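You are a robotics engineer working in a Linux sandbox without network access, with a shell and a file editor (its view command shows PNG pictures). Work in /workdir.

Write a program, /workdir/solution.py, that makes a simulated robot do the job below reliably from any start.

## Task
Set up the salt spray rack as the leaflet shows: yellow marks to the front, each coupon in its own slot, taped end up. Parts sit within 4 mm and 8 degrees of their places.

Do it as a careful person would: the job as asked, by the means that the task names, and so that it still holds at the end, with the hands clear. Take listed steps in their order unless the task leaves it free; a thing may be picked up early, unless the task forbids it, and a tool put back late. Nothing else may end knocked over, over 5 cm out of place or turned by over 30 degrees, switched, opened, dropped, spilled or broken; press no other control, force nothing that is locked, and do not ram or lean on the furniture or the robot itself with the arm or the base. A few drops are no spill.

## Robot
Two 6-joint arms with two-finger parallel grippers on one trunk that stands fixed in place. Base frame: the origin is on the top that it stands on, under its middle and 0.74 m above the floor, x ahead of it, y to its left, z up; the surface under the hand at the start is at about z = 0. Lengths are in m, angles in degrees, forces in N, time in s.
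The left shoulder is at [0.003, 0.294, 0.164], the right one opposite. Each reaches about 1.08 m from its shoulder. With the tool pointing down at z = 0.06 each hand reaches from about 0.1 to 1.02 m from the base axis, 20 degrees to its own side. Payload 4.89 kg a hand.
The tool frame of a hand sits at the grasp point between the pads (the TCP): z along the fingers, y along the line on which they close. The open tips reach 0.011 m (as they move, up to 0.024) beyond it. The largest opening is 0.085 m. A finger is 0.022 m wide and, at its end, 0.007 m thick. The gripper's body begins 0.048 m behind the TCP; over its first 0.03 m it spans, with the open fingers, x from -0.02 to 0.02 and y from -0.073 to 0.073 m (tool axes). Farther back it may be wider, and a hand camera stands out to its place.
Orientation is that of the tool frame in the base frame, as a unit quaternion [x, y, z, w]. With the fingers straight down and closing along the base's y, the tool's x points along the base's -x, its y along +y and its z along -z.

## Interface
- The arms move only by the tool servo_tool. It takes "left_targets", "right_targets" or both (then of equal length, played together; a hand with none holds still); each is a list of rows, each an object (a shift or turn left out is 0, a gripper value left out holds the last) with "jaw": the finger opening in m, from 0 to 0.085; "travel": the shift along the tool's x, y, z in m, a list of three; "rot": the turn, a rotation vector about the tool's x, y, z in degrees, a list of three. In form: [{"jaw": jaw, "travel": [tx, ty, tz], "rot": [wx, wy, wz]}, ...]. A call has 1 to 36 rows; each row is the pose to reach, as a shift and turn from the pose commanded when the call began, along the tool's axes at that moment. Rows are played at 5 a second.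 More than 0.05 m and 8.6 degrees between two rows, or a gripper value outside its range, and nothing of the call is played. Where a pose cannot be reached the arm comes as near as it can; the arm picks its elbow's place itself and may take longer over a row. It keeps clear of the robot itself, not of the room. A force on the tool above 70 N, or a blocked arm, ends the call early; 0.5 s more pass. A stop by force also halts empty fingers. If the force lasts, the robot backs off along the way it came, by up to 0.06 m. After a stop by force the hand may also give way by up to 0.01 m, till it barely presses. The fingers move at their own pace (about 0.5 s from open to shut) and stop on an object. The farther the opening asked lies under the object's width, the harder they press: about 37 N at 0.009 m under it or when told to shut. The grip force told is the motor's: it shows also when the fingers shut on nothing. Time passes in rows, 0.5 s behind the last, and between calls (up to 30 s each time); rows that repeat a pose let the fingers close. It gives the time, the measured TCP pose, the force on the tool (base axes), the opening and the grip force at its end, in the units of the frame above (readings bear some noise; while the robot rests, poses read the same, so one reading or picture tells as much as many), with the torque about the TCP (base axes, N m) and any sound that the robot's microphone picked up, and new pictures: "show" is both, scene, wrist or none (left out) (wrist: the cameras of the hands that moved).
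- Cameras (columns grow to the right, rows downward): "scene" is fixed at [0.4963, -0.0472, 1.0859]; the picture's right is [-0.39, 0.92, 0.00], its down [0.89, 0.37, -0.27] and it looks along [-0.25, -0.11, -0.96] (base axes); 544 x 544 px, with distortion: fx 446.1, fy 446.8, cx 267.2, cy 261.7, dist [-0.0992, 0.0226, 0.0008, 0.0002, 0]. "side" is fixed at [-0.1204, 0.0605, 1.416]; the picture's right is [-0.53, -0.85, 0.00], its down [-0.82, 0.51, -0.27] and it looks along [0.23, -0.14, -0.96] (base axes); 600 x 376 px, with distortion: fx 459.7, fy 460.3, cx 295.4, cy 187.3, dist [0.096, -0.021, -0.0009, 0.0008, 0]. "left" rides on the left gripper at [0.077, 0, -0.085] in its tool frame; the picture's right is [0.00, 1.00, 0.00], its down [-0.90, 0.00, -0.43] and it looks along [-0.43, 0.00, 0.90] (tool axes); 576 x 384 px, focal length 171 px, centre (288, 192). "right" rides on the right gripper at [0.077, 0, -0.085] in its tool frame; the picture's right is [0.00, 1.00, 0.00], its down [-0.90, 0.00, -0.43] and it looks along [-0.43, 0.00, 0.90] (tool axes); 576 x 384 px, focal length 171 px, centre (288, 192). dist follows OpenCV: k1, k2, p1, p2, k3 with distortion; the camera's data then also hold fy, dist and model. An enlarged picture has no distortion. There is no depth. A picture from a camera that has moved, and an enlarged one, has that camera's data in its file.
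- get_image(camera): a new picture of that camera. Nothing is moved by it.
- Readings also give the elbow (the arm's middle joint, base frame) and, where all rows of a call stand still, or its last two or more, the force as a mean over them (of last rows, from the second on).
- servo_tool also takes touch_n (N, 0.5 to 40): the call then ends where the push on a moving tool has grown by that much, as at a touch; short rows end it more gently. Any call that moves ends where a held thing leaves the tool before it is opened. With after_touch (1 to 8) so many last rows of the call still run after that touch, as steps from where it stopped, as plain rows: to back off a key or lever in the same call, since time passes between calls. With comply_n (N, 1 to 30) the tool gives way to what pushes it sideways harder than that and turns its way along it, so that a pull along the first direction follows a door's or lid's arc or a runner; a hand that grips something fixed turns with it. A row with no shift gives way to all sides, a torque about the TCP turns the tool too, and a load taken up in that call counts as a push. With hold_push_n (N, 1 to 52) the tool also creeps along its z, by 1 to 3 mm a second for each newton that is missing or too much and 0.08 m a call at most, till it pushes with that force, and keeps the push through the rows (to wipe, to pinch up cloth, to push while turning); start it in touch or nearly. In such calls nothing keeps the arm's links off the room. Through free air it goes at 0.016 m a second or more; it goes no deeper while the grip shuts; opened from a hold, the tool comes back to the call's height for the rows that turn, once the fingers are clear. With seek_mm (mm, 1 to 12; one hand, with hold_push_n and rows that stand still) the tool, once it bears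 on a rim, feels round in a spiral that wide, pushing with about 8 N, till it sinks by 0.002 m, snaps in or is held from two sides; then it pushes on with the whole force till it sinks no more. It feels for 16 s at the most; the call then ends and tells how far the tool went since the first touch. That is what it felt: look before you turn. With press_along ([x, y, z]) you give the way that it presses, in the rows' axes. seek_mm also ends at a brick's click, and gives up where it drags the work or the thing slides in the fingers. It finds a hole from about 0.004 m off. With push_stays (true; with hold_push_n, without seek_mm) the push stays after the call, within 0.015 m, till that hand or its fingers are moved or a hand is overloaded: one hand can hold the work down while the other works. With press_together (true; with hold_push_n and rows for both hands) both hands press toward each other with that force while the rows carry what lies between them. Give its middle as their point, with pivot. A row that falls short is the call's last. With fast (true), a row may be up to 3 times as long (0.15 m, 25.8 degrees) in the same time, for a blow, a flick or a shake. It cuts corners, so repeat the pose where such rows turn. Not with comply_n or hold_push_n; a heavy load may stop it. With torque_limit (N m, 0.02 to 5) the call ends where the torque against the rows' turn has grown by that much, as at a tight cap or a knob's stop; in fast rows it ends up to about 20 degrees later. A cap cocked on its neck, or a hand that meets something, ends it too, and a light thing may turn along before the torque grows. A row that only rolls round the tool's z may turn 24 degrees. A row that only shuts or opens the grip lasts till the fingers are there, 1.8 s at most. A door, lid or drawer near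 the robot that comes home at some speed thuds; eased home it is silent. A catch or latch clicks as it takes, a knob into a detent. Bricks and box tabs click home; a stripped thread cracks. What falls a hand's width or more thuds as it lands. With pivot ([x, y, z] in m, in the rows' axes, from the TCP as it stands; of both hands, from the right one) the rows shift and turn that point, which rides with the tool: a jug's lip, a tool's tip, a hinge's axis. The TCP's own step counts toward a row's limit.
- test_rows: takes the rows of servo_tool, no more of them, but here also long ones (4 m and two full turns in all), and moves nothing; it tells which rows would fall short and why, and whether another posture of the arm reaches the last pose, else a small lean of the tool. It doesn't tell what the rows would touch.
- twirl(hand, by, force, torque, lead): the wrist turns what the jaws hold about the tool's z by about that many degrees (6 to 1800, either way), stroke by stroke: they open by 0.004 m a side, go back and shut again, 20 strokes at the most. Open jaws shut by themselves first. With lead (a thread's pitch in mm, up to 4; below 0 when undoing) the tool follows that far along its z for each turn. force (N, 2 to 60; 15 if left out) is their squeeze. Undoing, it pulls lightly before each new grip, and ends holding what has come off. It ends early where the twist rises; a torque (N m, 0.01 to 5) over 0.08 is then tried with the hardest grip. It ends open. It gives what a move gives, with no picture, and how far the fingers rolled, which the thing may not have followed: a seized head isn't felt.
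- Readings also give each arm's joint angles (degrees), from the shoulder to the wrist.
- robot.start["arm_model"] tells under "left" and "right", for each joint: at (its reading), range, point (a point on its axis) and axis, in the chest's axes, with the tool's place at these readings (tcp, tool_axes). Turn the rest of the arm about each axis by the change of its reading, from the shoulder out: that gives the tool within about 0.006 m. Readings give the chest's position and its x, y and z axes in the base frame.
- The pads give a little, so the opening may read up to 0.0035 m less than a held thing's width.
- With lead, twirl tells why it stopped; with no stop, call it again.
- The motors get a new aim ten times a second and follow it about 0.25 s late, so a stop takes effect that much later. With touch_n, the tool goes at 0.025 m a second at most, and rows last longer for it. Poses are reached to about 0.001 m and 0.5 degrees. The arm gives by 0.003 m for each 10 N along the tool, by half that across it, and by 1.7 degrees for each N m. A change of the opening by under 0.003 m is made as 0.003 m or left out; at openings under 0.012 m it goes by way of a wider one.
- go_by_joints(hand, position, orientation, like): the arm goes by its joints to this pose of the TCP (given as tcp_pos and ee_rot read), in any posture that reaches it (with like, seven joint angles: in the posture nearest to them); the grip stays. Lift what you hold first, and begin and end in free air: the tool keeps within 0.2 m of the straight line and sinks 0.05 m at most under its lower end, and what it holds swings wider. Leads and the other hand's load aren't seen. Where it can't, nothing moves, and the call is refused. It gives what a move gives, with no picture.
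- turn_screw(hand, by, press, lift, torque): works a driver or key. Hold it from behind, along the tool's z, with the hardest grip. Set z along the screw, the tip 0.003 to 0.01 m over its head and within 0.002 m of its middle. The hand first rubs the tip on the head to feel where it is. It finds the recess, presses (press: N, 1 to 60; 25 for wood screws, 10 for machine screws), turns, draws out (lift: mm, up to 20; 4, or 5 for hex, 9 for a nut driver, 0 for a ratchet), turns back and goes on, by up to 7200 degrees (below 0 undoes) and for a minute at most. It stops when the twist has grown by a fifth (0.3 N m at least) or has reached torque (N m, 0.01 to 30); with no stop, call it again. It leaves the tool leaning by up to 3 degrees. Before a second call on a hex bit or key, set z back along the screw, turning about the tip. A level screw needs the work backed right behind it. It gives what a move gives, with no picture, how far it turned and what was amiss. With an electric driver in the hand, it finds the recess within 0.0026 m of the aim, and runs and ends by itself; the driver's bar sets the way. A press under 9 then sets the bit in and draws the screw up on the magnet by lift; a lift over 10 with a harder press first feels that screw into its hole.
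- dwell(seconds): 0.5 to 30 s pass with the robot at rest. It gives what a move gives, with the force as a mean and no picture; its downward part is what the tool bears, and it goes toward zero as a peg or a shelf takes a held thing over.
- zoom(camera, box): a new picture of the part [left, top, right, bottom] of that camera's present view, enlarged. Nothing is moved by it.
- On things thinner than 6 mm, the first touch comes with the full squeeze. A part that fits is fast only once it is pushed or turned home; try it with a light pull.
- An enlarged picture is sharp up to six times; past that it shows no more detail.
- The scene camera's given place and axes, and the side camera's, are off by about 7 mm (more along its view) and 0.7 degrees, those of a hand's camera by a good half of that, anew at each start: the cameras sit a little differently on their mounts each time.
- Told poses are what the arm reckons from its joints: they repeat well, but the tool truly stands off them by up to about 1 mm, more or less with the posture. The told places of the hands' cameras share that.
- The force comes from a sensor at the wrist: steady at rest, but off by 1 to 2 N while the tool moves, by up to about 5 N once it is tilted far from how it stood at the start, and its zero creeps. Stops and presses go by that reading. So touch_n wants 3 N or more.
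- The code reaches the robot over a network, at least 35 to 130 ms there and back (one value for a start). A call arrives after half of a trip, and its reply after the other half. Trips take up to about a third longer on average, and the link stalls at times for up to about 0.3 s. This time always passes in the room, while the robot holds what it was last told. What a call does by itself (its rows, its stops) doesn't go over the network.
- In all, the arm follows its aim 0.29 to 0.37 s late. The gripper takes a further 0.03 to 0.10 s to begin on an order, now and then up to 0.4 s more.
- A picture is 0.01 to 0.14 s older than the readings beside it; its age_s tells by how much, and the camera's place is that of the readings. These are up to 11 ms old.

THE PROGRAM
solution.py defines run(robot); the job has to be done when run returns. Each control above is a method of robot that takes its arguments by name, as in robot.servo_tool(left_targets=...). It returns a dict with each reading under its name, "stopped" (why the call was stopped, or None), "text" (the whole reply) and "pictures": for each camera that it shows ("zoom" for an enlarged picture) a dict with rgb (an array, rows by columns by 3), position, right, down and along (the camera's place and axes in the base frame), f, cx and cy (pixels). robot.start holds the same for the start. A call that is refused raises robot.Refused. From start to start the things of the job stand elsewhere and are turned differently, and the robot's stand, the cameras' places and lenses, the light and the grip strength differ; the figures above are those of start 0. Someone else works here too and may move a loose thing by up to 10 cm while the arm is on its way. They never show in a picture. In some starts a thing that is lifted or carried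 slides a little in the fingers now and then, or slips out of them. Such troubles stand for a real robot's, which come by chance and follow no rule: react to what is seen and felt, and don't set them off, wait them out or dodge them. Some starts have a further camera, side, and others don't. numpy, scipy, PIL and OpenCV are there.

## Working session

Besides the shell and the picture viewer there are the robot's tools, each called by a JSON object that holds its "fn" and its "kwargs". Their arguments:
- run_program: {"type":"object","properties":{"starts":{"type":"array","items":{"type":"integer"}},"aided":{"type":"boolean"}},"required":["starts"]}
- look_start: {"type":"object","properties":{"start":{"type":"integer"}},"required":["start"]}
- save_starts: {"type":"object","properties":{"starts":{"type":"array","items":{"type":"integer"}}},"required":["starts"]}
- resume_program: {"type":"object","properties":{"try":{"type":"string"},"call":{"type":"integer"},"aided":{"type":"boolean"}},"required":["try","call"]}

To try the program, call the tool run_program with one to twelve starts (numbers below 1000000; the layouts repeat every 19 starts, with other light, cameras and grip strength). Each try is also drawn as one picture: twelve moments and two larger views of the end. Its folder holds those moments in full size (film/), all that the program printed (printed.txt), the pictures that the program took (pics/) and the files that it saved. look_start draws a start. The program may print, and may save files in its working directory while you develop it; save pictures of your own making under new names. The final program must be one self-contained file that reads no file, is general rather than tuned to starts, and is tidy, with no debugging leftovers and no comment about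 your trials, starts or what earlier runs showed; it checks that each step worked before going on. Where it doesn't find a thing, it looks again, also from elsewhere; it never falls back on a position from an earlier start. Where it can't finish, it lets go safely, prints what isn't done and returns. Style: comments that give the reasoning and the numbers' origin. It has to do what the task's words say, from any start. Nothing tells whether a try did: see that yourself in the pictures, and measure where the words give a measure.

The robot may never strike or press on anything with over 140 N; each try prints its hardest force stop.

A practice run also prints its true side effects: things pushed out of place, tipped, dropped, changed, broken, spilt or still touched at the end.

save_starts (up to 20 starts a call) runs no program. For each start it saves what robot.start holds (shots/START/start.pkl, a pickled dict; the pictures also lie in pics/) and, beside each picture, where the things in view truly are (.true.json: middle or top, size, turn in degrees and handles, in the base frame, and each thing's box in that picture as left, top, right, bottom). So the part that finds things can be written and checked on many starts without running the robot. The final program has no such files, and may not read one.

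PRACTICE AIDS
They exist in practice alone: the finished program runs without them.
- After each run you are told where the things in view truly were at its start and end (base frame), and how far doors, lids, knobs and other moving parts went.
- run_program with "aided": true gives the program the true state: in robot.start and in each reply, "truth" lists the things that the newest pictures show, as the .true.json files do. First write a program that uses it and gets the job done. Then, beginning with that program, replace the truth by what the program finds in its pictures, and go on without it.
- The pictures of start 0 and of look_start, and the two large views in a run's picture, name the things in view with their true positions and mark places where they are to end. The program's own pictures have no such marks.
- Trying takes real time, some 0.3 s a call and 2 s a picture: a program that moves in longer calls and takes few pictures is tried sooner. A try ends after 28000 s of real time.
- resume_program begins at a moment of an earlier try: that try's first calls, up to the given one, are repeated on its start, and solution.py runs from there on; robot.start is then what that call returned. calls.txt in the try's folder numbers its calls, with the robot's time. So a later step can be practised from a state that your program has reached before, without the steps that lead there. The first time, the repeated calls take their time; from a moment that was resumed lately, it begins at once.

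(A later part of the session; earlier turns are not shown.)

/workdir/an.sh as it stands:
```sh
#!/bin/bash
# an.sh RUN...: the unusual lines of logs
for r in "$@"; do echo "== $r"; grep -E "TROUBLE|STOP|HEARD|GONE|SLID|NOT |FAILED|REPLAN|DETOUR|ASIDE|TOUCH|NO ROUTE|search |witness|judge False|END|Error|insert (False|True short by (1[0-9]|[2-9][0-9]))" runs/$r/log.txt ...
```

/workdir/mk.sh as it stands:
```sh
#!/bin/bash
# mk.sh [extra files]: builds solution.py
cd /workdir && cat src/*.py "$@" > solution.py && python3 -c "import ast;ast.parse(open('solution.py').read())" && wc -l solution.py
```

```bash
cd /workdir && grep -v "NO ROUTE" runs/032_start8002/log.txt | sed 's/\[[0-9]*, [0-9]*, [0-9]*, [0-9]*, [0-9]*[0-9, ]*\]/[..]/' | cut -c1-170 | head -75; grep -E "^ *[0-9.]+ +pick" runs/032_start8002/log.txt | cut -c1-90
```

```text
   0.0  survey 
  40.1   find -> funnel True 0.51 [..] [185, -256, 36] tilt 0 yaw 0 ERR [1.1 3.8 0. ] true tilt 0 yaw 3 
  40.1   find -> funnel True 0.35 [..] [428, 99, 36] tilt 0 yaw 0 ERR [1.  4.8 0. ] true tilt 0 yaw 2 
  40.1   find -> leaflet True 0.50 [..] [574, 69, 130] tilt 0 yaw -89 ERR [-21.    0.6  -2.6] true tilt 0 yaw -90 [8s]
  40.1   find -> base True 0.48 [..] [281, 61, 17] tilt 0 yaw -86 ERR [-0.9  0.3  0. ] true tilt 0 yaw -86 [11s]
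  40.1   find -> stand True 0.64 [..] [269, 383, 40] tilt 0 yaw 87 ERR [-1.4 -0.2 29.6] true tilt 0 yaw -93 [14s]
  40.1   find -> rest True 0.53 [..] [409, -260, 17] tilt 0 yaw 90 ERR [-1.1  0.5 -0. ] true tilt 0 yaw -90 [5s]
  40.1   find -> comb True 0.65 [..] [399, -425, 13] tilt 0 yaw 69 ERR [-0.9  0.1  0.2] true tilt 0 yaw 68 [2s]
  40.1   find -> comb True 0.60 [..] [421, -117, 13] tilt 0 yaw -2 ERR [-0.8 -0.2  0.2] true tilt 0 yaw -2 
  40.1   find -> collector True 0.29 [..] [297, -148, 37] tilt 0 yaw 0 ERR [-1.3  0.4 -0.8] true tilt 0 yaw 175 [2s]
  40.1   find -> collector False 0.06 [..]  [2s]
  40.1   find -> collector True 0.65 [..] [246, -185, 37] tilt 0 yaw 0 ERR [-1.4  0.5 -0.8] true tilt 0 yaw -85 [2s]
 329.5   refit -> red ok 0.62 [21, 22, 23, 24] [299, 300, 41] tilt 0 yaw 87 ERR [-1.2 -0.  -0.7] true tilt 0 yaw -93 
 329.5   refit -> purple ok 0.54 [21, 22, 23, 24] [235, 385, 41] tilt 0 yaw 87 ERR [-0.9  0.5 -0.7] true tilt 0 yaw -93 
 329.5   refit -> black ok 0.57 [21, 22, 23, 24] [239, 468, 41] tilt 0 yaw 87 ERR [-1.6  0.7 -0.6] true tilt 0 yaw -93 
 329.5   refit -> nickel ok 0.54 [21, 22, 23, 24] [308, 464, 41] tilt 0 yaw 87 ERR [-1.4  0.6 -0.7] true tilt 0 yaw -93 
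 329.5   refit -> brass ok 0.66 [21, 22, 23, 24] [303, 382, 41] tilt 0 yaw 87 ERR [-0.9 -0.  -0.6] true tilt 0 yaw -93 
 329.5   refit -> green ok 0.57 [21, 22, 23, 24] [231, 304, 41] tilt 0 yaw 87 ERR [-1.2  0.6 -0.7] true tilt 0 yaw -93 
 329.5  survey -> table [-0.085, 0.74, -0.625, 0.705] left [-2.  -0.4  4.3  0.2 -0.4 -0. ] [-2 -4 -3  2  8] right [-1.9 -3.4  1.6  0.2 -0.   0.4] [ 5  1  3  3 -1]
          leaflet True [574, 69, 130] tilt 0 yaw -89 ERR [-20.8   0.8  -2.6] true tilt 0 yaw -90
          base True [281, 61, 17] tilt 0 yaw -86 ERR [-1.1  0.4  0. ] true tilt 0 yaw -86
          stand True [269, 384, 10] tilt 0 yaw 87 ERR [-0.8  0.6 -0.1] true tilt 0 yaw -93
          rest True [410, -259, 17] tilt 0 yaw 90
          comb True [400, -425, 13] tilt 0 yaw 68 ERR [-0.   0.3  0.2] true tilt 0 yaw 68
          comb True [422, -117, 13] tilt 0 yaw -2 ERR [-0.2  0.1  0.2] true tilt 0 yaw -2
          funnel True [183, -260, 36] tilt 0 yaw -1 ERR [-1.   0.4  0. ] true tilt 0 yaw 3
          funnel True [426, 94, 36] tilt 0 yaw 2 ERR [-1.1  0.3  0. ] true tilt 0 yaw 2
          collector True [298, -148, 37] tilt 0 yaw -3 ERR [-0.5  0.4 -0.8] true tilt 0 yaw 175
          collector True [246, -184, 37] tilt 0 yaw -0 ERR [-0.7  0.7 -0.8] true tilt 0 yaw -85
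          red True [299, 300, 41] tilt 0 yaw 87 ERR [-1.2 -0.  -0.7] true tilt 0 yaw -93
          purple True [235, 385, 41] tilt 0 yaw 87 ERR [-0.9  0.5 -0.7] true tilt 0 yaw -93
          black True [239, 468, 41] tilt 0 yaw 87 ERR [-1.6  0.7 -0.6] true tilt 0 yaw -93
          nickel True [308, 464, 41] tilt 0 yaw 87 ERR [-1.4  0.6 -0.7] true tilt 0 yaw -93
          brass True [303, 382, 41] tilt 0 yaw 87 ERR [-0.9 -0.  -0.6] true tilt 0 yaw -93
          green True [231, 304, 41] tilt 0 yaw 87 ERR [-1.2  0.6 -0.7] true tilt 0 yaw -93 [181s]
 329.5  pick comb right cost 1.6 g3 w58 lean 0/0  call 129
 344.1   refit -> comb ok 0.74 [26] [422, -116, 13] tilt 0 yaw -2 ERR [-0.4  0.5  0. ] true tilt 0 yaw -2 
 356.8   refit -> comb ok 0.65 [26, 27] [422, -117, 13] tilt 0 yaw -2 ERR [-0.3  0.5 -0.3] true tilt 0 yaw -2 
 361.4   held 0.63 [28]  [ 0.5  0.4 -0.3] [-0.2  0.2 -0.3]  [-0.6  0.2 -0.6] true tilt 0 yaw -2
 361.4  put comb  call 144
 369.3   held 0.61 [29]  [-0.  0. -0.] [ 0. -0. -0.]  [ 0.2  0.8 -0.7] true tilt 0 yaw -87
 369.3   refit -> base ok 0.53 [29, 30] [281, 62, 17] tilt 0 yaw -86 ERR [-0.8  0.6  0. ] true tilt 0 yaw -86 
 374.9   held 0.63 [31]  [-0.  0.  0.] [-0.  0. -0.]  [-0.6  1.1 -0.6] true tilt 0 yaw -87
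 381.9   insert True short by 6.6 call 156
 385.3   refit -> comb ok 0.67 [32] [284, 17, 31] tilt 0 yaw -86 ERR [0.  0.3 0.1] true tilt 0 yaw -86 
 385.3   judge True [-0.3 -0.7 -0. ] 0.1
 385.3  put -> filled [2s]
 385.3  pick comb right cost 2.1 g10 w58 lean 0/0  call 159
 390.6   refit -> comb ok 0.72 [34] [400, -425, 13] tilt 0 yaw 69 ERR [0.2 0.3 0.1] true tilt 0 yaw 68 
 402.9   refit -> comb ok 0.63 [34, 35] [400, -425, 13] tilt 0 yaw 69 ERR [ 0.3  0.4 -0.1] true tilt 0 yaw 68 
 407.4   held 0.53 [36]  [-0.  0. -0.] [ 0. -0. -0.]  [-0.3  0.7  0.3] true tilt 0 yaw 68
 407.4  put comb  call 174
 424.7   held 0.57 [37]  [ 0. -0. -0.] [ 0. -0. -0.]  [-0.8 -0.2  0.2] true tilt 0 yaw -86
 424.7   refit -> base ok 0.43 [37, 38] [281, 61, 17] tilt 0 yaw -86 ERR [-0.7 -0.1  0. ] true tilt 0 yaw -86 
 430.2   held 0.57 [39]  [-0.  0.  0.] [ 0.  0. -0.]  [-0.4 -0.  -0.3] true tilt 0 yaw -86
 437.2   insert True short by 6.7 call 188
 440.6   refit -> comb ok 0.56 [40] [278, 105, 31] tilt 0 yaw -86 ERR [-0.8  0.4  0.2] true tilt 0 yaw -87 
 440.6   judge True [0.1 0.4 0. ] 0.3
 440.6  put -> filled [2s]
 440.6  pick red right cost 0.4 g8 w50 lean 0/20  call 191
 451.3   refit -> red ok 0.62 [42] [299, 300, 41] tilt 0 yaw 87 ERR [-1.3 -0.2 -0.7] true tilt 0 yaw -93 
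 462.3   refit -> red ok 0.60 [42, 43] [299, 300, 42] tilt 0 yaw -93 ERR [-1.4 -0.2 -0.4] true tilt 0 yaw -93 
 466.8   held 0.41 [44]  [ 0.  0. -0.] [ 0.  0. -0.]  [-1.   0.3 -0. ] true tilt 0 yaw -93
 466.8  put red  call 208
 472.9   held 0.48 [45]  [0. 0. 0.] [-0.  0.  0.]  [-0.9 -0.2  0.6] true tilt 20 yaw -86
 472.9   refit -> base ok 0.32 [45, 46] [281, 61, 17] tilt 0 yaw -86 ERR [-0.7 -0.2  0. ] true tilt 0 yaw -86 
 477.4   held 0.50 [47]  [ 0.  0. -0.] [-0. -0.  0.]  [-1.2  0.   0.7] true tilt 20 yaw -86
 486.5   insert True short by 6.6 call 219
 489.5   refit -> red ok 0.68 [48] [319, 107, 58] tilt 24 yaw -86 ERR [-1.4  0.4 -0.2] true tilt 23 yaw -86 
 489.5   judge True [-0.7 -0.5 -0.3] 0.6
 489.5  put -> filled [4s]
 489.5  pick purple right cost 0.7 g8 w50 lean 0/20  call 222
 496.6   refit -> purple ok 0.82 [50] [235, 385, 41] tilt 0 yaw 87 ERR [-1.1  0.2 -0.7] true tilt 0 yaw -93 
 507.8   refit -> purple ok 0.85 [50, 51] [235, 385, 41] tilt 0 yaw -93 ERR [-1.   0.1 -1.2] true tilt 0 yaw -93 
 512.2   held 0.73 [52]  [0. 0. 0.] [-0. -0.  0.]  [-1.2  0.8 -0.6] true tilt 0 yaw -93
 329.5  pick comb right cost 1.6 g3 w58 lean 0/0  call 129
 385.3  pick comb right cost 2.1 g10 w58 lean 0/0  call 159
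 440.6  pick red right cost 0.4 g8 w50 lean 0/20  call 191
 489.5  pick purple right cost 0.7 g8 w50 lean 0/20  call 222
 536.4  pick nickel left cost 1.0 g8 w50 lean 0/20  call 255
 586.9  pick black left cost 1.3 g7 w50 lean 10/10  call 287
 642.8  pick green right cost 0.7 g8 w50 lean 0/20  call 321
 691.4  pick brass right cost 0.7 g8 w50 lean 0/20  call 353
 733.7  pick collector right cost 0.2 g3 w32 lean 0/0  call 384
 775.2  pick collector right cost 0.6 g3 w32 lean 0/0  call 413
 816.0  pick funnel right cost 0.2 g10 w56 lean 0/0  call 440
 857.7  pick funnel left cost 0.5 g10 w56 lean 0/0  call 471
```

```bash
cd /workdir && for r in $(cd runs; ls -d 032_*); do echo $r $(grep -c "NO ROUTE" runs/$r/log.txt); done;  W=140 ./an.sh $(cd runs; ls -d 032_* | tail -8) | grep -v "NO ROUTE"
```

```text
032_start7999 3
032_start8000 1
032_start8001 0
032_start8002 70
032_start8003 0
032_start8004 0
032_start8005 0
032_start8006 0
032_start8007 0
032_start8008 0
032_start8009 0
032_start8010 0
== 032_start8003
 809.1 END calls 462 pics 130 cpu 228 real 1820
== 032_start8004
 467.5 held 0.49 [70] SLID [ 2.7 -0.1 4.1] [-0.2 2.7 -0.2] [0.4 0.6 0.3] true tilt 16 yaw -90
 505.9 held 0.48 [77] SLID [ 0.1 -0.2 24.5] [ 0.7 0.4 -0. ] [-0.3 0.2 -0.6] true tilt 0 yaw -106
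 526.1 insert True short by 12.3 call 272
 845.6 END calls 479 pics 134 cpu 249 real 1865
== 032_start8005
 222.2 TROUBLE the left hand has no way to move the comb
 709.0 STOP stopped in row 4 (right hand): the held thing left the tool; the commanded pose is now the measured one call 384
 710.3 TROUBLE the collector has slipped out
 714.5 search collector call 387
 739.7 search -> True [297, -456, 38] tilt 0 yaw -0 ERR [ 0.4 0.2 -0. ] true tilt 0 yaw -66 [5s]
 937.0 END calls 512 pics 141 cpu 261 real 1947
== 032_start8006
 893.8 END calls 460 pics 133 cpu 236 real 1892
== 032_start8007
 345.8 held 0.79 [48] SLID [-0.8 -0.2 3.7] [ 0.1 -0.7 -0. ] [ 0.6 -0.5 -0.6] true tilt 19 yaw -16
 391.2 held 0.74 [55] SLID [-0.6 -0.3 6.4] [ 0.3 0.8 -0.2] [-0.1 0.3 -0.9] true tilt 0 yaw -93
 572.2 post_witness -> True [0.04, 0.2, 0.26] 
 572.2 held 0.59 [75, 76] SLID [-0.3 -0.1 8. ] [ 0.3 -2.6 -0. ] [ 0.8 0.3 -0.1] true tilt 20 yaw -16
 759.0 STOP stopped in row 6 (right hand): the held thing left the tool; the commanded pose is now the measured one call 380
 760.4 TROUBLE the collector has slipped out
 764.7 search collector call 383
 794.2 search -> True [88, 221, 55] tilt 0 yaw 0 ERR [ 1. 0.6 -0.8] true tilt 0 yaw 45 [6s]
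 924.3 END calls 471 pics 134 cpu 246 real 1941
== 032_start8008
 597.0 insert True short by 26.4 call 277
 609.0 post_witness -> True [0.24, -0.21, 0.17] 
 832.5 insert True short by 19.5 call 418
 848.3 post_witness -> True [0.33, 0.08, 0.16] 
 866.0 insert True short by 19.9 call 436
1033.0 END calls 532 pics 147 cpu 286 real 2084
== 032_start8009
 902.1 END calls 479 pics 133 cpu 242 real 1859
== 032_start8010
 255.6 held 0.63 [36] SLID [-0.1 0.2 6.2] [-0.1 0.1 0. ] [-0.1 0. -0.3] true tilt 0 yaw -91
 294.1 TROUBLE the comb is not between the fingers
 299.5 search comb call 120
 334.3 search -> True [401, -506, 13] tilt 0 yaw 113 ERR [-0.5 -0.1 0.3] true tilt 0 yaw 113 [8s]
 876.5 END calls 489 pics 141 cpu 265 real 1936
```

```bash
cd /workdir && cat src/10_geom.py src/33_paints.py src/35_looks.py src/40_parts.py
```

```text
"""Sets up the salt spray rack as its leaflet shows.

1. The hand cameras sweep the table. Things are found by their colours and measured by fitting their
   edges, which also tells how the two cameras truly sit.
2. In the leaflet's order (combs, coupons from the back row to the front, collectors, funnels) each part
   gets the hand and grasp that have room at both ends. It is measured again before it is gripped and in
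   the fingers, is let into its seat by touch, and is looked at once it has been let go.
3. A part that has moved or slipped out is searched for and taken up as it lies, if need be by way of a
   stop on the table. If no grasp has room, it is pushed clear, or what is in the way is taken out first.
4. At the end the rack is looked over from all sides, and what is amiss is done again.
"""
from collections import Counter, namedtuple
from contextlib import suppress
from copy import copy
from functools import cached_property

import cv2
import numpy as np
from scipy.optimize import linear_sum_assignment
from scipy.spatial.transform import Rotation

# ------------------------------------------------------------------ poses
# A pose is a 4 x 4 matrix; lengths are in m, angles in degrees.


def pose(p=(0, 0, 0), R=None):
    T = np.eye(4)
    T[:3, 3] = p
    if R is not None:
        T[:3, :3] = R
    return T


def shift(x=0.0, y=0.0, z=0.0):
    return pose((x, y, z))


def turn(axis, angle):
    return pose(R=Rotation.from_euler(axis, angle, degrees=True).as_matrix())


def flat(x, y, yaw, z=0.0):
    """The pose of something that stands upright."""
    return shift(x, y, z) @ turn("z", yaw)


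def small(v):
    """The pose for a shift v[:3] and a rotation vector v[3:] (radians)."""
    return pose(v[:3], cv2.Rodrigues(np.asarray(v[3:6], float))[0])


def inv(T):
    return pose(-T[:3, :3].T @ T[:3, 3], T[:3, :3].T)


def apply(T, P):
    return np.asarray(P, float) @ T[:3, :3].T + T[:3, 3]


def rotvec(T):
    return Rotation.from_matrix(T[:3, :3]).as_rotvec(degrees=True)


def yaw_of(T):
    return np.degrees(np.arctan2(T[1, 0], T[0, 0]))


def norm(v):
    return np.linalg.norm(v, axis=-1)


def unit(v):
    v = np.asarray(v, float)
    return v / np.maximum(norm(v), 1e-12)[..., None]


def angle(a, b):
    return np.degrees(np.arccos(np.clip(unit(a) @ unit(b), -1, 1)))


def gap(A, B):
    """How far apart two poses are: (m, degrees)."""
    return norm(A[:3, 3] - B[:3, 3]), norm(rotvec(inv(A) @ B))


def between(A, B, t):
    R = Rotation.from_rotvec(t * rotvec(inv(A) @ B), degrees=True).as_matrix()
    return pose(A[:3, 3] + t * (B[:3, 3] - A[:3, 3]), A[:3, :3] @ R)


def frame(p, z, x):
    """The pose at p with this z axis and the x axis as near to x as can be."""
    z = unit(z)
    x = unit(np.asarray(x, float) - z * (z @ np.asarray(x, float)))
    return pose(p, np.column_stack([x, np.cross(z, x), z]))


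def grid(area, step, z):
    """Points at the height z all over an area, given by its near, far, right and left edge."""
    near, far, right, left = area
    return np.stack(np.meshgrid(np.arange(near, far, step), np.arange(right, left, step), z), -1).reshape(-1, 3)


def over(area, X):
    """Whether the points X all lie over such an area."""
    return np.all((X[..., :2] > area[::2]) & (X[..., :2] < area[1::2]))


DOWN = turn("y", 180)  # the tool's fingers straight down


# ------------------------------------------------------------------ colours
# A colour is log(red / green), log(blue / green) and log(brightness) after white balance.
# Each paint is a few clusters (middle, spread) measured in pictures: its own colour,
# and that of faces which mirror the blue table or have their light from it.
PAINTS = {
    "table": [((-0.76, 0.34, 4.7), (0.11, 0.045, 0.3)), ((-0.53, 0.29, 4.95), (0.07, 0.035, 0.2))],
    "grey": [((-0.07, 0.03, 4.6), (0.045, 0.04, 0.35))],
    "white": [((-0.04, -0.02, 5.0), (0.045, 0.04, 0.25)), ((-0.2, 0.11, 4.6), (0.06, 0.05, 0.25))],
    "shade": [((-0.05, -0.03, 4.2), (0.045, 0.04, 0.45)), ((-0.18, 0.07, 4.1), (0.05, 0.04, 0.3))],
    "beige": [((0.03, -0.17, 4.5), (0.045, 0.05, 0.38))],
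    "tape": [((-0.01, -0.15, 4.9), (0.045, 0.045, 0.25)), ((-0.07, -0.08, 4.65), (0.05, 0.045, 0.2)),
             ((-0.17, -0.02, 4.3), (0.06, 0.05, 0.17)), ((-0.06, -0.14, 3.9), (0.045, 0.03, 0.2))],
    "yellow": [((0.12, -0.8, 4.75), (0.06, 0.2, 0.22)), ((-0.07, -0.6, 4.3), (0.06, 0.15, 0.2))],
    "orange": [((0.63, -0.83, 3.95), (0.1, 0.18, 0.36)), ((0.35, -0.3, 4.3), (0.09, 0.12, 0.3))],
    "cap": [((0.73, -0.18, 4.0), (0.14, 0.09, 0.36))],
    "clear": [((-0.42, 0.24, 4.83), (0.08, 0.045, 0.2)), ((-0.2, 0.11, 4.83), (0.08, 0.05, 0.25))],
    "red": [((0.7, -0.1, 3.95), (0.15, 0.12, 0.3))],
    "purple": [((0.16, 0.6, 4.1), (0.08, 0.13, 0.3))],
    "black": [((-0.27, 0.19, 3.6), (0.1, 0.07, 0.2)), ((-0.04, -0.04, 3.6), (0.06, 0.08, 0.2)),
              ((-0.65, 0.32, 3.4), (0.1, 0.06, 0.17))],
    "nickel": [((-0.3, 0.19, 4.5), (0.1, 0.06, 0.2)), ((-0.02, -0.07, 4.6), (0.05, 0.06, 0.25)),
               ((-0.62, 0.32, 4.45), (0.07, 0.03, 0.07))],
    "brass": [((0.21, -0.95, 4.15), (0.06, 0.2, 0.3)), ((-0.1, -0.54, 4.05), (0.09, 0.08, 0.22)),
              ((-0.42, -0.6, 4.1), (0.08, 0.06, 0.2))],
    "green": [((-0.66, -0.23, 3.95), (0.17, 0.09, 0.3))],
}
FINISHES = ("red", "purple", "black", "nickel", "brass", "green")
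PAINTS["finish"] = [cluster for paint in FINISHES for cluster in PAINTS[paint]]
# A coupon's face that is turned up mirrors the room's light instead, or the lamp itself.
PAINTS.update({
    "red up": [((0.93, -0.01, 4.15), (0.12, 0.06, 0.22)), ((0.58, 0, 4.6), (0.13, 0.06, 0.22))],
    "purple up": [((0.27, 0.68, 4.42), (0.07, 0.12, 0.22)), ((0.14, 0.47, 4.72), (0.05, 0.08, 0.18))],
    "black up": [((-0.09, 0.03, 3.9), (0.045, 0.04, 0.18)), ((-0.06, 0.03, 4.3), (0.03, 0.03, 0.12))],
    "nickel up": [((-0.12, 0.03, 4.9), (0.055, 0.04, 0.15)), ((-0.05, 0.03, 5.3), (0.04, 0.04, 0.2))],
    "brass up": [((0.15, -1, 4.62), (0.06, 0.17, 0.3))],
    "green up": [((-0.68, -0.35, 4.27), (0.11, 0.07, 0.24)), ((-0.42, -0.21, 4.62), (0.09, 0.06, 0.18))]})
PAINT_NAMES = list(PAINTS)
UPTURNED = np.array([PAINT_NAMES.index(f"{paint} up" if paint in FINISHES else paint) for paint in PAINTS])


def lit(paints, rise):
    """The paints as they show on faces whose normals have this upward part."""
    return np.where(rise > 0.8, UPTURNED[paints], paints)


def colour(rgb):
    v = np.log(rgb + 10.0)
    return np.stack([v[..., 0] - v[..., 1], v[..., 2] - v[..., 1], v.mean(-1)], -1)


def likeness_table():
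    """For each paint, how well each of 64^3 colours goes with it (1 to 0; a half at 3 spreads)."""
    c = colour(np.stack(np.meshgrid(*[np.arange(64) * 4 + 2.0] * 3, indexing="ij"), -1).reshape(-1, 3))
    off = [np.min([norm((c - mean) / spread) for mean, spread in paint], 0) for paint in PAINTS.values()]
    return (1 / (1 + (np.array(off) / 3) ** 6)).astype(np.float32)


LIKENESS = likeness_table()


# ------------------------------------------------------------------ how things look
class Block:
    """A painted convex piece of a thing: a box, or a cone about z with radii `foot` and `top`.

    A block without height is a mark on the one under it."""

    def __init__(self, solid, paint, foot=None):
        self.solid, self.paint = solid, paint
        x, y, z = solid.half
        if solid.round:
            a = np.radians(np.arange(0, 360, 6))
            top = x * np.column_stack([np.cos(a), np.sin(a)])
            low = top * (1 if foot is None else foot / x)
            self.solid = Solid(solid.T, (low[0, 0], low[0, 0], z), round_=True)
        else:
            low = top = np.array([(x, y), (-x, y), (-x, -y), (x, -y)])
        self.low, self.top = (apply(solid.T, np.insert(c, 2, h, 1)) for c, h in ((low, -z), (top, z)))
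        self.axis, self.mark = solid.T[:3, 2], z == 0

    def edges(self):
        """Each edge's ends, the normals of its two faces, and whether it only shows in outline."""
        low, top = self.low, self.top
        low2, top2 = np.roll(low, -1, 0), np.roll(top, -1, 0)
        up = np.tile(self.axis, (len(top), 1))
        if self.mark:
            return [(top, top2, up, 0 * up, False)]
        side = unit(np.cross(top2 - top, top - low))
        return [(top, top2, up, side, False), (low, low2, side, -up, False),
                (top, low, side, np.roll(side, 1, 0), self.solid.round)]

    def triangles(self):
        low, top = self.low, self.top
        low2, top2 = np.roll(low, -1, 0), np.roll(top, -1, 0)
        faces = [(top, top2, 0 * top + top.mean(0)), (low2, low, 0 * low + low.mean(0)),
                 (low, low2, top2), (low, top2, top)]
        return np.hstack(faces[:1] if self.mark else faces)


class Look:
    """Points on a thing's edges, `spacing` apart, and points spread over its faces."""

    def __init__(self, spacing, *blocks):
        self.blocks = blocks
        self.corners = np.vstack([(b.low, b.top)[i] for b in blocks for i in (0, 1)])
        self.centre = (self.corners.min(0) + self.corners.max(0)) / 2
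        self.size = norm(self.corners - self.centre).max()
        rng = np.random.default_rng(0)
        rims, spots = [], []
        for i, block in enumerate(blocks):
            for A, B, N1, N2, smooth in block.edges():
                for j, (a, b, n1, n2) in enumerate(zip(A, B, N1, N2)):
                    n = norm(b - a) / spacing
                    n = round(n) if n > 1 else int((j + 1) * n) - int(j * n)
                    rims += [(*(a + (k + 0.5) / n * (b - a)), *unit(b - a), *n1, *n2, smooth, i) for k in range(n)]
            a, b, c = block.triangles()
            N = np.cross(b - a, c - a) / 2
            area = norm(N).sum()
            # Small blocks get more than their share of points: they tell the most.
            n = int(70 * np.sqrt(area) / self.size) + 1
            t = np.searchsorted(np.cumsum(norm(N)), (np.arange(n) + 0.5) / n * area)
            P = np.einsum("nk,knx->nx", rng.dirichlet((1, 1, 1), n), [a[t], b[t], c[t]])
            bare = np.all([o.solid.distance(P) > (0.0015 if o.mark else -0.0002)
                           for o in blocks if o is not block] + [np.ones(n, bool)], 0)
            spots += [(*p, *normal, i) for p, normal in zip(P[bare], unit(N[t][bare]))]
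        rims, spots = np.array(rims), rng.permutation(spots)
        paints = np.array([PAINT_NAMES.index(b.paint) for b in blocks])
        self.rim, self.tangent, self.normal1, self.normal2 = np.split(rims[:, :12], 4, 1)
        self.smooth, self.rim_paint = rims[:, 12] > 0, paints[rims[:, 13].astype(int)]
        self.spot, self.spot_normal = spots[:, :3], spots[:, 3:6]
        self.spot_paint = paints[spots[:, 6].astype(int)]
        self.solids = [b.solid.moved(np.eye(4), -0.0001) for b in blocks if not b.mark]

    def outline(self, eye):
        """The edge points that face the eye, and which of them are creases between two faces in view."""
        ray = eye - self.rim
        first, second = np.sum(self.normal1 * ray, 1) > 0, np.sum(self.normal2 * ray, 1) > 0
        crease = first & second
        i = np.flatnonzero((first | second) & ~(crease & self.smooth))
        # The edges run anticlockwise round their first face.
        outward = np.where(first[:, None], np.cross(self.tangent, self.normal1), np.cross(self.normal2, self.tangent))
        return i, outward[i], crease[i]


# ------------------------------------------------------------------ the things
# Sizes were measured in close pictures. Each thing's frame has its origin in the
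# middle of its foot and z up; the front of base and comb (yellow mark) is -y.
PLAY = 0.01  # the jaws open this much wider than what they are to hold
ALL_ROUND = range(-165, 181, 15)
ACROSS = [turn("z", 90), turn("z", -90)]
# Leaning by about 40 degrees, the hand's camera sees a long part end on, which tells little.
END_ON = range(25, 55)


class Grasp:
    """The tool's pose in a part's frame, for pads that reach `depth` past the origin of F.

    The jaws close along F's y. `pitch` leans the hand about that line, away from
    F's z. To `skim` is to go on down until the fingertips touch what the part lies on."""

    def __init__(self, F, width, pitch, depth, cost=0.0, skim=False):
        self.T = F @ turn("y", pitch) @ DOWN @ shift(z=depth - tip_reach(width))
        self.width, self.cost, self.skim = width, cost + abs(pitch) / 30, skim

    def suits(self, solids):
        """Whether the open hand can come in without meeting the part itself."""
        path = np.array([self.T @ shift(z=-d) for d in (0, 0.01, 0.02, 0.04)])
        return clearance(solids, *carried(path, hand_spheres(min(self.width + PLAY, OPEN)))).min() > 0.002


def corner_grasp(F, width, pitch, cost=0.0, skim=False):
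    """A grasp that puts the pads' lowest corner level with F's origin (they are 22 mm wide)."""
    p = np.radians(pitch)
    return Grasp(F @ shift(z=0.004 * np.cos(p) + 0.011 * abs(np.sin(p))), width, pitch, 0.004, cost, skim)


def shy_grasps(z, width):
    """Grasps of an upright part, z up, with the pads drawn back from its far side, for where that has no room."""
    return [Grasp(shift(0, np.sign(pitch) * back, z) @ ACROSS[0], width, pitch, 0.008, cost + 2 * (pitch in END_ON))
            for back, cost in ((0.004, 2), (0.007, 3)) for pitch in range(-50, 51, 10) if pitch]


def grounded(look, T):
    """The pose T, raised or lowered till the thing touches the table."""
    return shift(z=-apply(T, look.corners)[:, 2].min()) @ T


class Kind:
    """`spheres` are its shape while it is carried, `alike` the turns about z that leave
    it the same, `rests` the ways in which it can be put down, and `falls` others that it may fall into."""

    def __init__(self, name, look, solids=None, spheres=(), grasps=(), alike=(0,), rests=(), falls=()):
        self.name, self.look, self.solids = name, look, solids or look.solids
        self.spheres, self.grasps = np.array(spheres), [grasp for grasp in grasps if grasp.suits(self.solids)]
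        self.alike = np.array([turn("z", a) for a in alike])
        self.round = len(alike) > 2
        self.rests = [grounded(look, T) for T in rests]
        self.lies = [*rests, *falls]


class Thing:
    """T is where it was last seen; unless `known`, it may be somewhere else by now."""

    def __init__(self, kind):
        self.kind, self.name = kind, kind.name
        self.T, self.known = None, False

    @property
    def look(self):
        return self.kind.look

    def solids(self):
        return [s.moved(self.T) for s in self.kind.solids]

    def middle(self):
        return apply(self.T, self.look.centre)

    def points(self):
        return apply(self.T, self.look.spot[:40])


def painted(paint, *solids):
    return [Block(s, paint) for s in solids]


POCKET_X, SOCKET_X, PLATE_Z = 0.044, 0.125, 0.018
_POCKETS = [box(x - 0.0335, x + 0.0335, -0.0545, 0.0545, 0.016, 0.025) for x in (-POCKET_X, POCKET_X)]
_SOCKETS = [drum(0.0215, 0.016, 0.034, x) for x in (-SOCKET_X, SOCKET_X)]
# The plate's edges are rounded, so its outline is a little smaller than the plate.
BASE = Kind(
    "base",
    Look(0.008, *painted("grey", box(-0.1546, 0.1546, -0.0646, 0.0646, 0, 0.0172), *_POCKETS, *_SOCKETS),
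         *painted("grey", *[drum(0.0168, 0.0341, 0.0341, x) for x in (-SOCKET_X, SOCKET_X)]),
         Block(box(-0.1505, 0.1505, -0.0634, -0.0576, 0.0183, 0.0183), "yellow")),
    [box(-0.155, 0.155, -0.065, 0.065, 0, PLATE_Z), *_POCKETS, *_SOCKETS])
HOLDERS, HOLDER_DEPTH = [shift(x, y, 0.004) for x in (-0.082, 0, 0.082) for y in (-0.034, 0.034)], 0.016
STAND = Kind("stand", Look(0.008, *painted("beige", box(-0.115, 0.115, -0.05, 0.05, 0, 0.004), *[
    box(-0.0312, 0.0312, -0.0073, 0.0073, -0.001, 0.0158).moved(T) for T in HOLDERS])))
REST = Kind("rest", Look(0.006, Block(box(-0.065, 0.065, -0.022, 0.022, 0, 0.034), "beige")))
# The leaflet leans back by 30 degrees over its foot plate and prop.
_SHEET = shift(0, -0.0965, 0.003) @ turn("x", -30)
LEAFLET = Kind("leaflet", Look(0.012, Block(box(-0.21, 0.21, 0, 0.002, 0, 0.3).moved(_SHEET), "white")),
               [box(-0.21, 0.21, 0, 0.05, 0, 0.3, 0.001).moved(_SHEET),
                box(-0.21, 0.21, -0.097, 0.097, 0, 0.004, 0.001), box(-0.21, 0.21, 0.02, 0.097, 0, 0.2, 0.001)])

# A comb is held across its width, the pads 3.5 mm over the pocket's rim. The other grasps
# are for one that has tumbled, which is stood on its end and then taken anew.
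COMB = Kind(
    "comb",
    Look(0.004, Block(box(-0.029, 0.029, -0.05, 0.05, 0, 0.026), "white"),
         Block(box(-0.02, 0.02, -0.048, -0.04, 0.0263, 0.0263), "yellow"),
         *painted("shade", *[box(-0.0256, 0.0256, y, y + 0.0073, 0.026, 0.026) for y in (-0.03, 0, 0.03)])),
    spheres=[(x, y, 0.013, 0.015) for x in (-0.017, 0.017) for y in (-0.038, -0.013, 0.013, 0.038)],
    grasps=[corner_grasp(shift(0, y, 0.0105) @ F, 0.058, pitch, abs(y) / 0.015)
            for y in (0, -0.015, 0.015, -0.03, 0.03) for F in ACROSS for pitch in range(-45, 46, 15)]
    + [Grasp(shift(0, y, 0.013) @ F, 0.058, pitch, 0.004, 3)
       for y in (-0.03, 0.03) for F in ACROSS for pitch in ALL_ROUND if abs(pitch) >= 45]
    + [Grasp(shift(0, y, 0.013) @ turn("x", a), 0.026, pitch, 0.01, 5)
       for y in (-0.025, 0.025) for a in (-90, 90) for pitch in ALL_ROUND],
    rests=[turn("x", a) for a in (0, 90, -90)], falls=[turn("y", a) for a in (90, -90, 180)])

# A coupon is held by its edges, else by the tape, so that its test faces stay clean.
# One that lies flat is skimmed off by its edges or its ends, and one that is propped up is taken by what stands out.
_COUPON_GRASPS = (
    [Grasp(shift(z=z) @ ACROSS[0], 0.05, pitch, depth, cost + 2 * (pitch in END_ON))
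     for z, depth, cost in ((0.059, 0.014, 0), (0.067, 0.008, 1)) for pitch in range(-80, 81, 10)]
    + shy_grasps(0.062, 0.05)
    + [Grasp(shift(z=z) @ ACROSS[0], 0.05, pitch, 0.005, cost + 2 * (pitch in END_ON))
       for z, cost in ((0.058, 3), (0.038, 4), (0.016, 5)) for pitch in ALL_ROUND if abs(pitch) >= 45]
    + [Grasp(shift(x, 0, 0.067), 0.0035, pitch, 0.008, 4 + abs(x) / 0.012)
       for x in (0, -0.014, 0.014) for pitch in range(-60, 61, 15)]
    + [corner_grasp(shift(0, -0.002, z) @ turn("x", 90) @ F, 0.05, pitch, cost, True)
       for z, cost in ((0.056, 4), (0.038, 5), (0.018, 7)) for F in ACROSS for pitch in range(-45, 46, 15)]
    + [corner_grasp(shift(x, -0.002, 0.0375) @ turn("x", 90) @ turn("z", a), 0.075, pitch, 8, True)
       for x in (0, -0.015, 0.015) for a in (0, 180) for pitch in (-30, 0, 30)]
    + [Grasp(shift(z=z) @ ACROSS[0], 0.05, pitch, 0.0015, 9)
       for z in np.linspace(0.005, 0.07, 7) for pitch in ALL_ROUND if abs(pitch) >= 45]
    + [Grasp(shift(x, 0, 0.0375) @ turn("x", 90) @ turn("z", a), 0.075, pitch, 0.003, 9)
       for x in np.linspace(-0.018, 0.018, 5) for a in (0, 180) for pitch in range(-90, 91, 15)]
    + [Grasp(shift(x, 0, z), 0.003, pitch, 0.003, 10)
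       for x in (-0.02, 0.02) for z in (0.005, 0.038, 0.07) for pitch in ALL_ROUND[1::2]])
COUPONS = [Kind(
    paint,
    Look(0.004, Block(box(-0.02485, 0.02485, -0.0015, 0.0015, 0, 0.067), paint),
         Block(box(-0.0251, 0.0251, -0.00176, 0.00176, 0.066, 0.0752), "tape")),
    [box(-0.025, 0.025, -0.0015, 0.0015, 0, 0.075)],
    [(x, 0, z, 0.005) for x in (-0.021, -0.007, 0.007, 0.021) for z in (0.004, 0.02, 0.037, 0.054, 0.071)],
    _COUPON_GRASPS, (0, 180), [turn("x", 90)], [np.eye(4)]) for paint in FINISHES]
# The stand as it is first seen, with a coupon of some finish in each holder.
FULL_STAND = Kind(
    "stand",
    Look(0.008, *STAND.look.blocks, *[Block(block.solid.moved(T), paint) for T in HOLDERS
                                      for block, paint in zip(COUPONS[0].look.blocks, ("finish", "tape"))]),
    [box(-0.115, 0.115, -0.05, 0.05, 0, 0.079, 0.005)])

COLLECTOR = Kind(
    "collector", Look(0.004, Block(drum(0.016, 0, 0.0674), "clear"), Block(drum(0.0156, 0.0673, 0.0744), "cap")),
    [drum(0.016, 0, 0.075)], [(0, 0, z, 0.018) for z in (0.014, 0.03, 0.046, 0.062)],
    [Grasp(shift(z=0.058), 0.032, pitch, 0.014, pitch in END_ON) for pitch in range(-45, 46, 15)]
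    + shy_grasps(0.062, 0.032)
    + [Grasp(shift(z=z), 0.032, pitch, 0.007, cost + (pitch in END_ON))
       for z, cost in ((0.056, 1), (0.038, 2), (0.016, 3)) for pitch in ALL_ROUND],
    range(0, 360, 15), [np.eye(4), turn("x", 90)], [turn("x", 180)])

# A funnel is held by the band under its rim, else by the spout.
# Lying on band and spout, its axis is 68 degrees from upright.
FUNNEL = Kind(
    "funnel",
    Look(0.004, Block(drum(0.028, 0.03, 0.06), "orange", foot=0.006),
         *painted("orange", drum(0.028, 0.06, 0.072), drum(0.009, 0.0265, 0.03), drum(0.005, 0, 0.029))),
    [drum(0.028, 0.057, 0.072), drum(0.023, 0.049, 0.057), drum(0.017, 0.04, 0.049),
     drum(0.011, 0.027, 0.04), drum(0.005, 0, 0.03)],
    [(0, 0, 0.005, 0.006), (0, 0, 0.022, 0.01), (0, 0, 0.058, 0.031)],
    [Grasp(shift(z=0.066), 0.056, pitch, 0.012) for pitch in ALL_ROUND]
    + [corner_grasp(shift(z=0.069) @ turn("x", 180), 0.056, pitch, 3) for pitch in range(-60, 61, 15)]
    + [Grasp(shift(z=0.012), 0.01, pitch, 0.003, 4) for pitch in ALL_ROUND if abs(pitch) >= 60],
    range(0, 360, 15), [turn("x", 68)], [np.eye(4), turn("x", 180)])
# One that has rolled against something is taken by its wall, with a finger in the mouth. The wall is
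# 3 mm thick, and its curve keeps a flat pad 3 mm farther off.
FUNNEL.grasps += [corner_grasp(shift(0, y, 0.0625), 0.006, pitch, 6)
                  for y in (-0.025, 0.025) for pitch in range(-30, 31, 15)]
```

```bash
cd /workdir && cat src/60_views.py
```

```text
# ------------------------------------------------------------------ pictures
# A hand's camera in its tool frame (x right, y down, z ahead), as told.
MOUNT = pose((0.077, 0, -0.085), np.array([[0, 1, 0], [-0.9026, 0, -0.4305], [-0.4305, 0, 0.9026]]).T)
# The table and the top of the base in the light that PAINTS are given for.
TABLE_RGB, BASE_RGB = np.array([52.0, 122.0, 175.0]), np.array([100.0, 111.0, 117.0])


class Camera:
    """What has been found out about a camera: how it truly sits, how far off its arm's joints read (in units
    of their slack), and its colour cast."""

    def __init__(self, picture):
        self.f, self.centre = picture["f"], np.array([picture["cx"], picture["cy"]])
        self.size = np.array(picture["rgb"].shape[1::-1])
        self.error, self.joint_errors = np.eye(4), np.zeros(5)
        self.gain, self.blues, self.whitened = np.ones(3), [], False

    def part(self, points, margin):
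        """The box to enlarge, 3.5 times at most, for points given in the camera's frame."""
        half = middle = self.size / 2
        if points is not None:
            depth = np.maximum(points[:, 2:], 0.03)
            low = np.clip(self.centre + self.f * np.min((points[:, :2] - margin) / depth, 0), 0, self.size)
            high = np.clip(self.centre + self.f * np.max((points[:, :2] + margin) / depth, 0), 0, self.size)
            half = half * np.clip(np.max((high - low) / self.size), 1 / 3.5, 1)
            middle = np.clip((low + high) / 2, half, self.size - half)
        return [int(round(v)) for v in (*(middle - half), *(middle + half))]

    def balance(self, picture):
        """Sets the gains so that the table, which fills much of a picture from high up, has its usual blue."""
        rgb = picture["rgb"][::4, ::4].reshape(-1, 3).astype(float)
        red, blue, bright = colour(rgb).T
        table = (red < -0.4) & (blue > 0.1) & (bright > 4)
        if table.sum() > 100 and not self.whitened:
            self.blues.append(np.median(rgb[table], 0))
            self.gain = TABLE_RGB / np.median(self.blues, 0)

    def whiten(self, views, base, solids):
        """Sets the hue for good by the base's grey top, for glare makes the table paler than it is."""
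        top = (base.look.spot_normal[:, 2] > 0.9) & (base.look.spot_paint == PAINT_NAMES.index("grey"))
        X, greys = apply(base.T, base.look.spot[top]), []
        for view in views:
            if view.camera is self:
                greys += list(view.at(view.rgb, view.project(X[view.sees(X, solids)])) / view.gain)
        if len(greys) > 50:
            hue = BASE_RGB / np.median(greys, 0).clip(1)
            self.gain, self.whitened = hue * self.gain[1] / hue[1], True


class View:
    """A picture with its camera's pose and the solids of the robot that may be in it."""

    def __init__(self, picture, camera, tool, twists, robot):
        self.camera, self.twists, self.robot, self.f, self.gain = camera, twists, robot, picture["f"], camera.gain
        axes = np.column_stack([picture[k] for k in ("right", "down", "along")])
        self.told = pose((tool @ MOUNT)[:3, 3], Rotation.from_matrix(axes).as_matrix())
        self.centre = np.array([picture["cx"], picture["cy"]]) - 0.5
        rgb = picture["rgb"] * self.gain
        self.rgb = cv2.GaussianBlur(rgb.astype(np.float32), (0, 0), 0.8)
        self.last = np.array(rgb.shape[1::-1]) - 1
        self.code = (np.minimum(self.rgb, 255).astype(np.int32) // 4) @ np.array([4096, 64, 1], np.int32)

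    @property
    def T(self):
        return small(self.camera.joint_errors @ self.twists) @ self.told @ self.camera.error

    def project(self, X):
        d = apply(inv(self.T), X)
        return self.centre + self.f * d[..., :2] / np.maximum(d[..., 2:], 1e-4)

    def shows(self, uv, margin=3):
        return np.all((uv > margin) & (uv < self.last - margin), -1)

    def at(self, image, uv):
        u, v = np.moveaxis(np.clip(uv + 0.5, 0, self.last).astype(int), -1, 0)
        return image[v, u]

    def likeness(self, paint, uv):
        return LIKENESS[paint, self.at(self.code, uv)]

    def rays(self, uv):
        return apply(self.T, np.insert((uv - self.centre) / self.f, 2, 1, -1)) - self.T[:3, 3]

    def cover(self, X):
        """The pixels (every second one) inside the outline of the points X, or next to it."""
        mask = np.zeros(self.code[::2, ::2].shape, np.uint8)
        if len(X):
            pixels = np.clip(self.project(X) / 2, -1e4, 1e4).round().astype(np.int32)
            cv2.fillConvexPoly(mask, cv2.convexHull(pixels), 1)
        return cv2.dilate(mask, None) > 0

    @cached_property
    def unblocked(self):
        """The pixels in which the robot is not before the table, worked out for every eighth."""
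        u, v = np.meshgrid(np.arange(3.5, self.last[0], 8), np.arange(3.5, self.last[1], 8))
        ray, eye = self.rays(np.column_stack([u.ravel(), v.ravel()])), self.T[:3, 3]
        X = eye + ray * (eye[2] / np.maximum(-ray[:, 2:], 0.05))
        seen = (self.sees(X, []) & (ray[:, 2] < -0.05)).reshape(u.shape).astype(np.uint8)
        return cv2.resize(seen, self.code.shape[::-1], interpolation=cv2.INTER_NEAREST) > 0

    def sees(self, X, solids):
        """Which points lie in the picture with neither the solids nor the robot before them."""
        seen, eye = self.shows(self.project(X)), self.T[:3, 3]
        if seen.any():
            # Only solids that reach into the cone from the eye round the points are tried.
            axis = X[seen].mean(0) - eye
            spread = norm(X[seen] - eye - axis).max()
            for s in solids + self.robot:
                t = np.clip((s.T[:3, 3] - eye) @ axis / (axis @ axis), 0, 1)
                if norm(eye + t * axis - s.T[:3, 3]) < norm(s.reach) * (1 + spread / norm(axis)) + t * spread:
                    seen &= ~s.blocks(eye, X)
        return seen


# ------------------------------------------------------------------ fitting a thing to its edges
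PEAKS = 4


class Edges:
    """A thing's edge points in one view, each with the picture's edges within `reach` (m) of it."""

    def __init__(self, view, look, T, solids, reach):
        eye = view.T[:3, 3]
        i, outward, crease = look.outline(apply(inv(T), eye))
        seen = view.sees(apply(T, look.rim[i]), solids + [s.moved(T) for s in look.solids])
        i, outward, self.crease = i[seen], outward[seen], crease[seen]
        self.view, self.X = view, apply(T, look.rim[i])
        if not len(i):
            return
        uv = view.project(self.X)
        along = unit(view.project(apply(T, look.rim[i] + 1e-5 * look.tangent[i])) - uv)
        out = along[:, ::-1] * [1, -1]
        out *= np.sign(np.sum(out * (view.project(apply(T, look.rim[i] + 1e-5 * outward)) - uv), 1))[:, None]
        # How the point moves along `out` in the picture (px) for a shift in the room (m).
        self.rate = np.column_stack([np.sum(out * (view.project(self.X + d) - uv), 1) / 1e-5 for d in 1e-5 * np.eye(3)])
        self.scale = view.f / norm(self.X - eye)
        wide = int(min(reach * self.scale.mean(), 60)) + 4
        steps = np.arange(-wide, wide + 1)
        line = uv[:, None] + steps[:, None] * out[:, None]
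        rgb = np.mean([cv2.remap(view.rgb, (line + k * along[:, None]).astype(np.float32), None, cv2.INTER_LINEAR,
                                 borderMode=cv2.BORDER_REPLICATE) for k in (-1.5, 0, 1.5)], 0)
        # A change of hue counts for more than one of brightness, which shadows make as well.
        change = rgb[:, 2:] - rgb[:, :-2]
        change = norm(change - 0.6 * change.mean(-1, keepdims=True))
        a, b, c = change[:, :-2], change[:, 1:-1], change[:, 2:]
        paint = lit(look.rim_paint[i], np.maximum(look.normal1[i] @ T[2, :3], look.normal2[i] @ T[2, :3]))
        inside, outside = (view.likeness(paint[:, None], line[:, 2:-2] + k * out[:, None]) for k in (-2.2, 2.2))
        merit = (b >= a) * (b > c) * b * b / (b * b + 4 ** 2) * (0.3 + 0.7 * inside)
        merit *= np.where(self.crease[:, None], 0.4, 1 - 0.4 * outside) * view.shows(line[:, 2:-2], 2)
        offset = steps[2:-2] + 0.5 * (a - c) / np.minimum(a - 2 * b + c, -1e-6)
        best = np.argsort(-merit, 1)[:, :PEAKS]
        self.offset, self.merit = np.take_along_axis(offset, best, 1), np.take_along_axis(merit, best, 1)
        self.full = np.where(self.crease, 0.4, 1.0)

    def slopes(self, F):
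        """The points' moves in the picture for small shifts and turns along and about the axes of F."""
        return np.hstack([self.rate @ F[:3, :3], np.cross(self.X - F[:3, 3], self.rate) @ F[:3, :3]])


def slack(shifts, turns):
    """How far a pose may be off along (mm) and about (degrees) the three axes."""
    return np.concatenate([np.array(shifts) / 1000, np.radians(turns)])


def align(edges, J, reach, tries):
    """The unknowns z (in units of their slack) that lay most edge points on edges; J is px per unit.

    Each try draws the points to the edges near them, in a range that narrows to a
    pixel; several tries keep a line from settling on its neighbour."""
    offset, merit, scale = (np.concatenate([getattr(e, k) for e in edges]) for k in ("offset", "merit", "scale"))
    rng = np.random.default_rng(0)
    z = rng.normal(size=(tries, J.shape[1]))
    z *= np.minimum(1, rng.uniform(0, 0.7 * reach, tries) / (np.std(z @ J.T / scale, 1) + 1e-9))[:, None]
    z[0] = 0
    for width in np.geomspace(0.35 * reach, 0.00025, 9):
        sigma = np.hypot(width * scale, 0.8)
        miss = offset - (z @ J.T)[..., None]
        near = merit * np.exp(-0.5 * (miss / sigma[:, None]) ** 2)
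        # Neighbouring points share their errors, so ten of them count as one.
        weight = 0.1 / (near.sum(-1) + 0.2) / sigma ** 2
        H = (J.T * (weight * near.sum(-1))[:, None]) @ J + np.eye(J.shape[1])
        z += np.linalg.solve(H, ((weight * np.sum(near * miss, -1)) @ J - 0.3 * z)[..., None])[..., 0]
    return z[np.argmax(near.max(-1).sum(-1) - 0.5 * np.sum(z * z, 1))]


def fit(look, T, views, solids, play, axes=None, reach=0.008):
    """The pose near T that suits the views best; `play` is the slack about `axes` (default: its own)."""
    while True:
        edges = [e for e in (Edges(v, look, T, solids, reach) for v in views) if len(e.X)]
        if not edges:
            return T
        F = T @ shift(*look.centre) if axes is None else axes
        z = align(edges, np.vstack([e.slopes(F) for e in edges]) * play, reach, 24 if reach > 0.002 else 1)
        T = F @ small(z * play) @ inv(F) @ T
        if reach < 0.002:
            return T
        reach /= 2.5


def colours(look, T, view, solids):
    """For each point on a thing's faces: how squarely the view shows it, and how well its colour suits.

    Seen at under 15 degrees a face only mirrors what is behind it, so it does not count."""
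    X, N = apply(T, look.spot), look.spot_normal @ T[:3, :3].T
    facing = np.sum(N * unit(view.T[:3, 3] - X), 1)
    facing *= (facing > 0.25) & view.sees(X, solids + [s.moved(T) for s in look.solids])
    return facing, view.likeness(lit(look.spot_paint, N[:, 2]), view.project(X))


def agreement(look, T, views, solids):
    """How much of the thing is in view, and the shares of its edges and colours that are found there."""
    found = due = painted = spots = 0
    for view in views:
        e = Edges(view, look, T, solids, 0.001)
        if len(e.X):
            sigma = np.hypot(0.0005 * e.scale, 1)[:, None]
            found += np.sum(np.max(e.merit * np.exp(-0.5 * (e.offset / sigma) ** 2), 1))
            due += e.full.sum()
        facing, suits = colours(look, T, view, solids)
        painted += facing @ suits
        spots += facing.sum()
    return due, found / max(due, 1), painted / max(spots, 1)


STANDING = slack((8, 8, 0), (0, 0, 5))
# The task gives the hand cameras' error as about 4 mm and 0.4 degrees.
MOUNT_SLACK = slack((5, 5, 5), (0.5, 0.5, 0.5))


def calibrate(things, views, hiding):
    """Fits the places of standing things and the errors of cameras and joints together.

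    These errors move with the arm while the things stay, so views from different sides tell them apart."""
    cameras = list({id(v.camera): v.camera for v in views}.values())
    for reach in (0.016, 0.008, 0.004, 0.002, 0.001):
        edges, rows = [], []
        for camera in cameras:  # worked out afresh, or they would creep where the views leave them open
            camera.joint_errors = np.zeros(5)
        for i, thing in enumerate(things):
            for view in views:
                e = Edges(view, thing.look, thing.T, hiding(thing), reach)
                if len(e.X):
                    of_things, of_cameras = np.zeros((len(things), 6, len(e.X))), np.zeros((len(cameras), 11, len(e.X)))
                    of_things[i] = (e.slopes(thing.T) * STANDING).T
                    of_cameras[cameras.index(view.camera)] = -np.vstack([(e.slopes(view.T) * MOUNT_SLACK).T,
                                                                         view.twists @ e.slopes(np.eye(4)).T])
                    edges.append(e)
                    rows.append(np.vstack([*of_things, *of_cameras]).T)
        if not edges:
            return
        z = align(edges, np.vstack(rows), reach, 1)
        for thing, step in zip(things, z[:6 * len(things)].reshape(-1, 6)):
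            thing.T = thing.T @ small(step * STANDING)
        for camera, step in zip(cameras, z[6 * len(things):].reshape(-1, 11)):
            camera.error = camera.error @ small(step[:6] * MOUNT_SLACK)
            camera.joint_errors = step[6:]
```

```bash
cd /workdir && ./mk.sh && grep -c "_say\|inject\|truth" solution.py; awk 'length>120' solution.py | wc -l; cp solution.py final_a.py
```

```text
2461 solution.py
0
0
```

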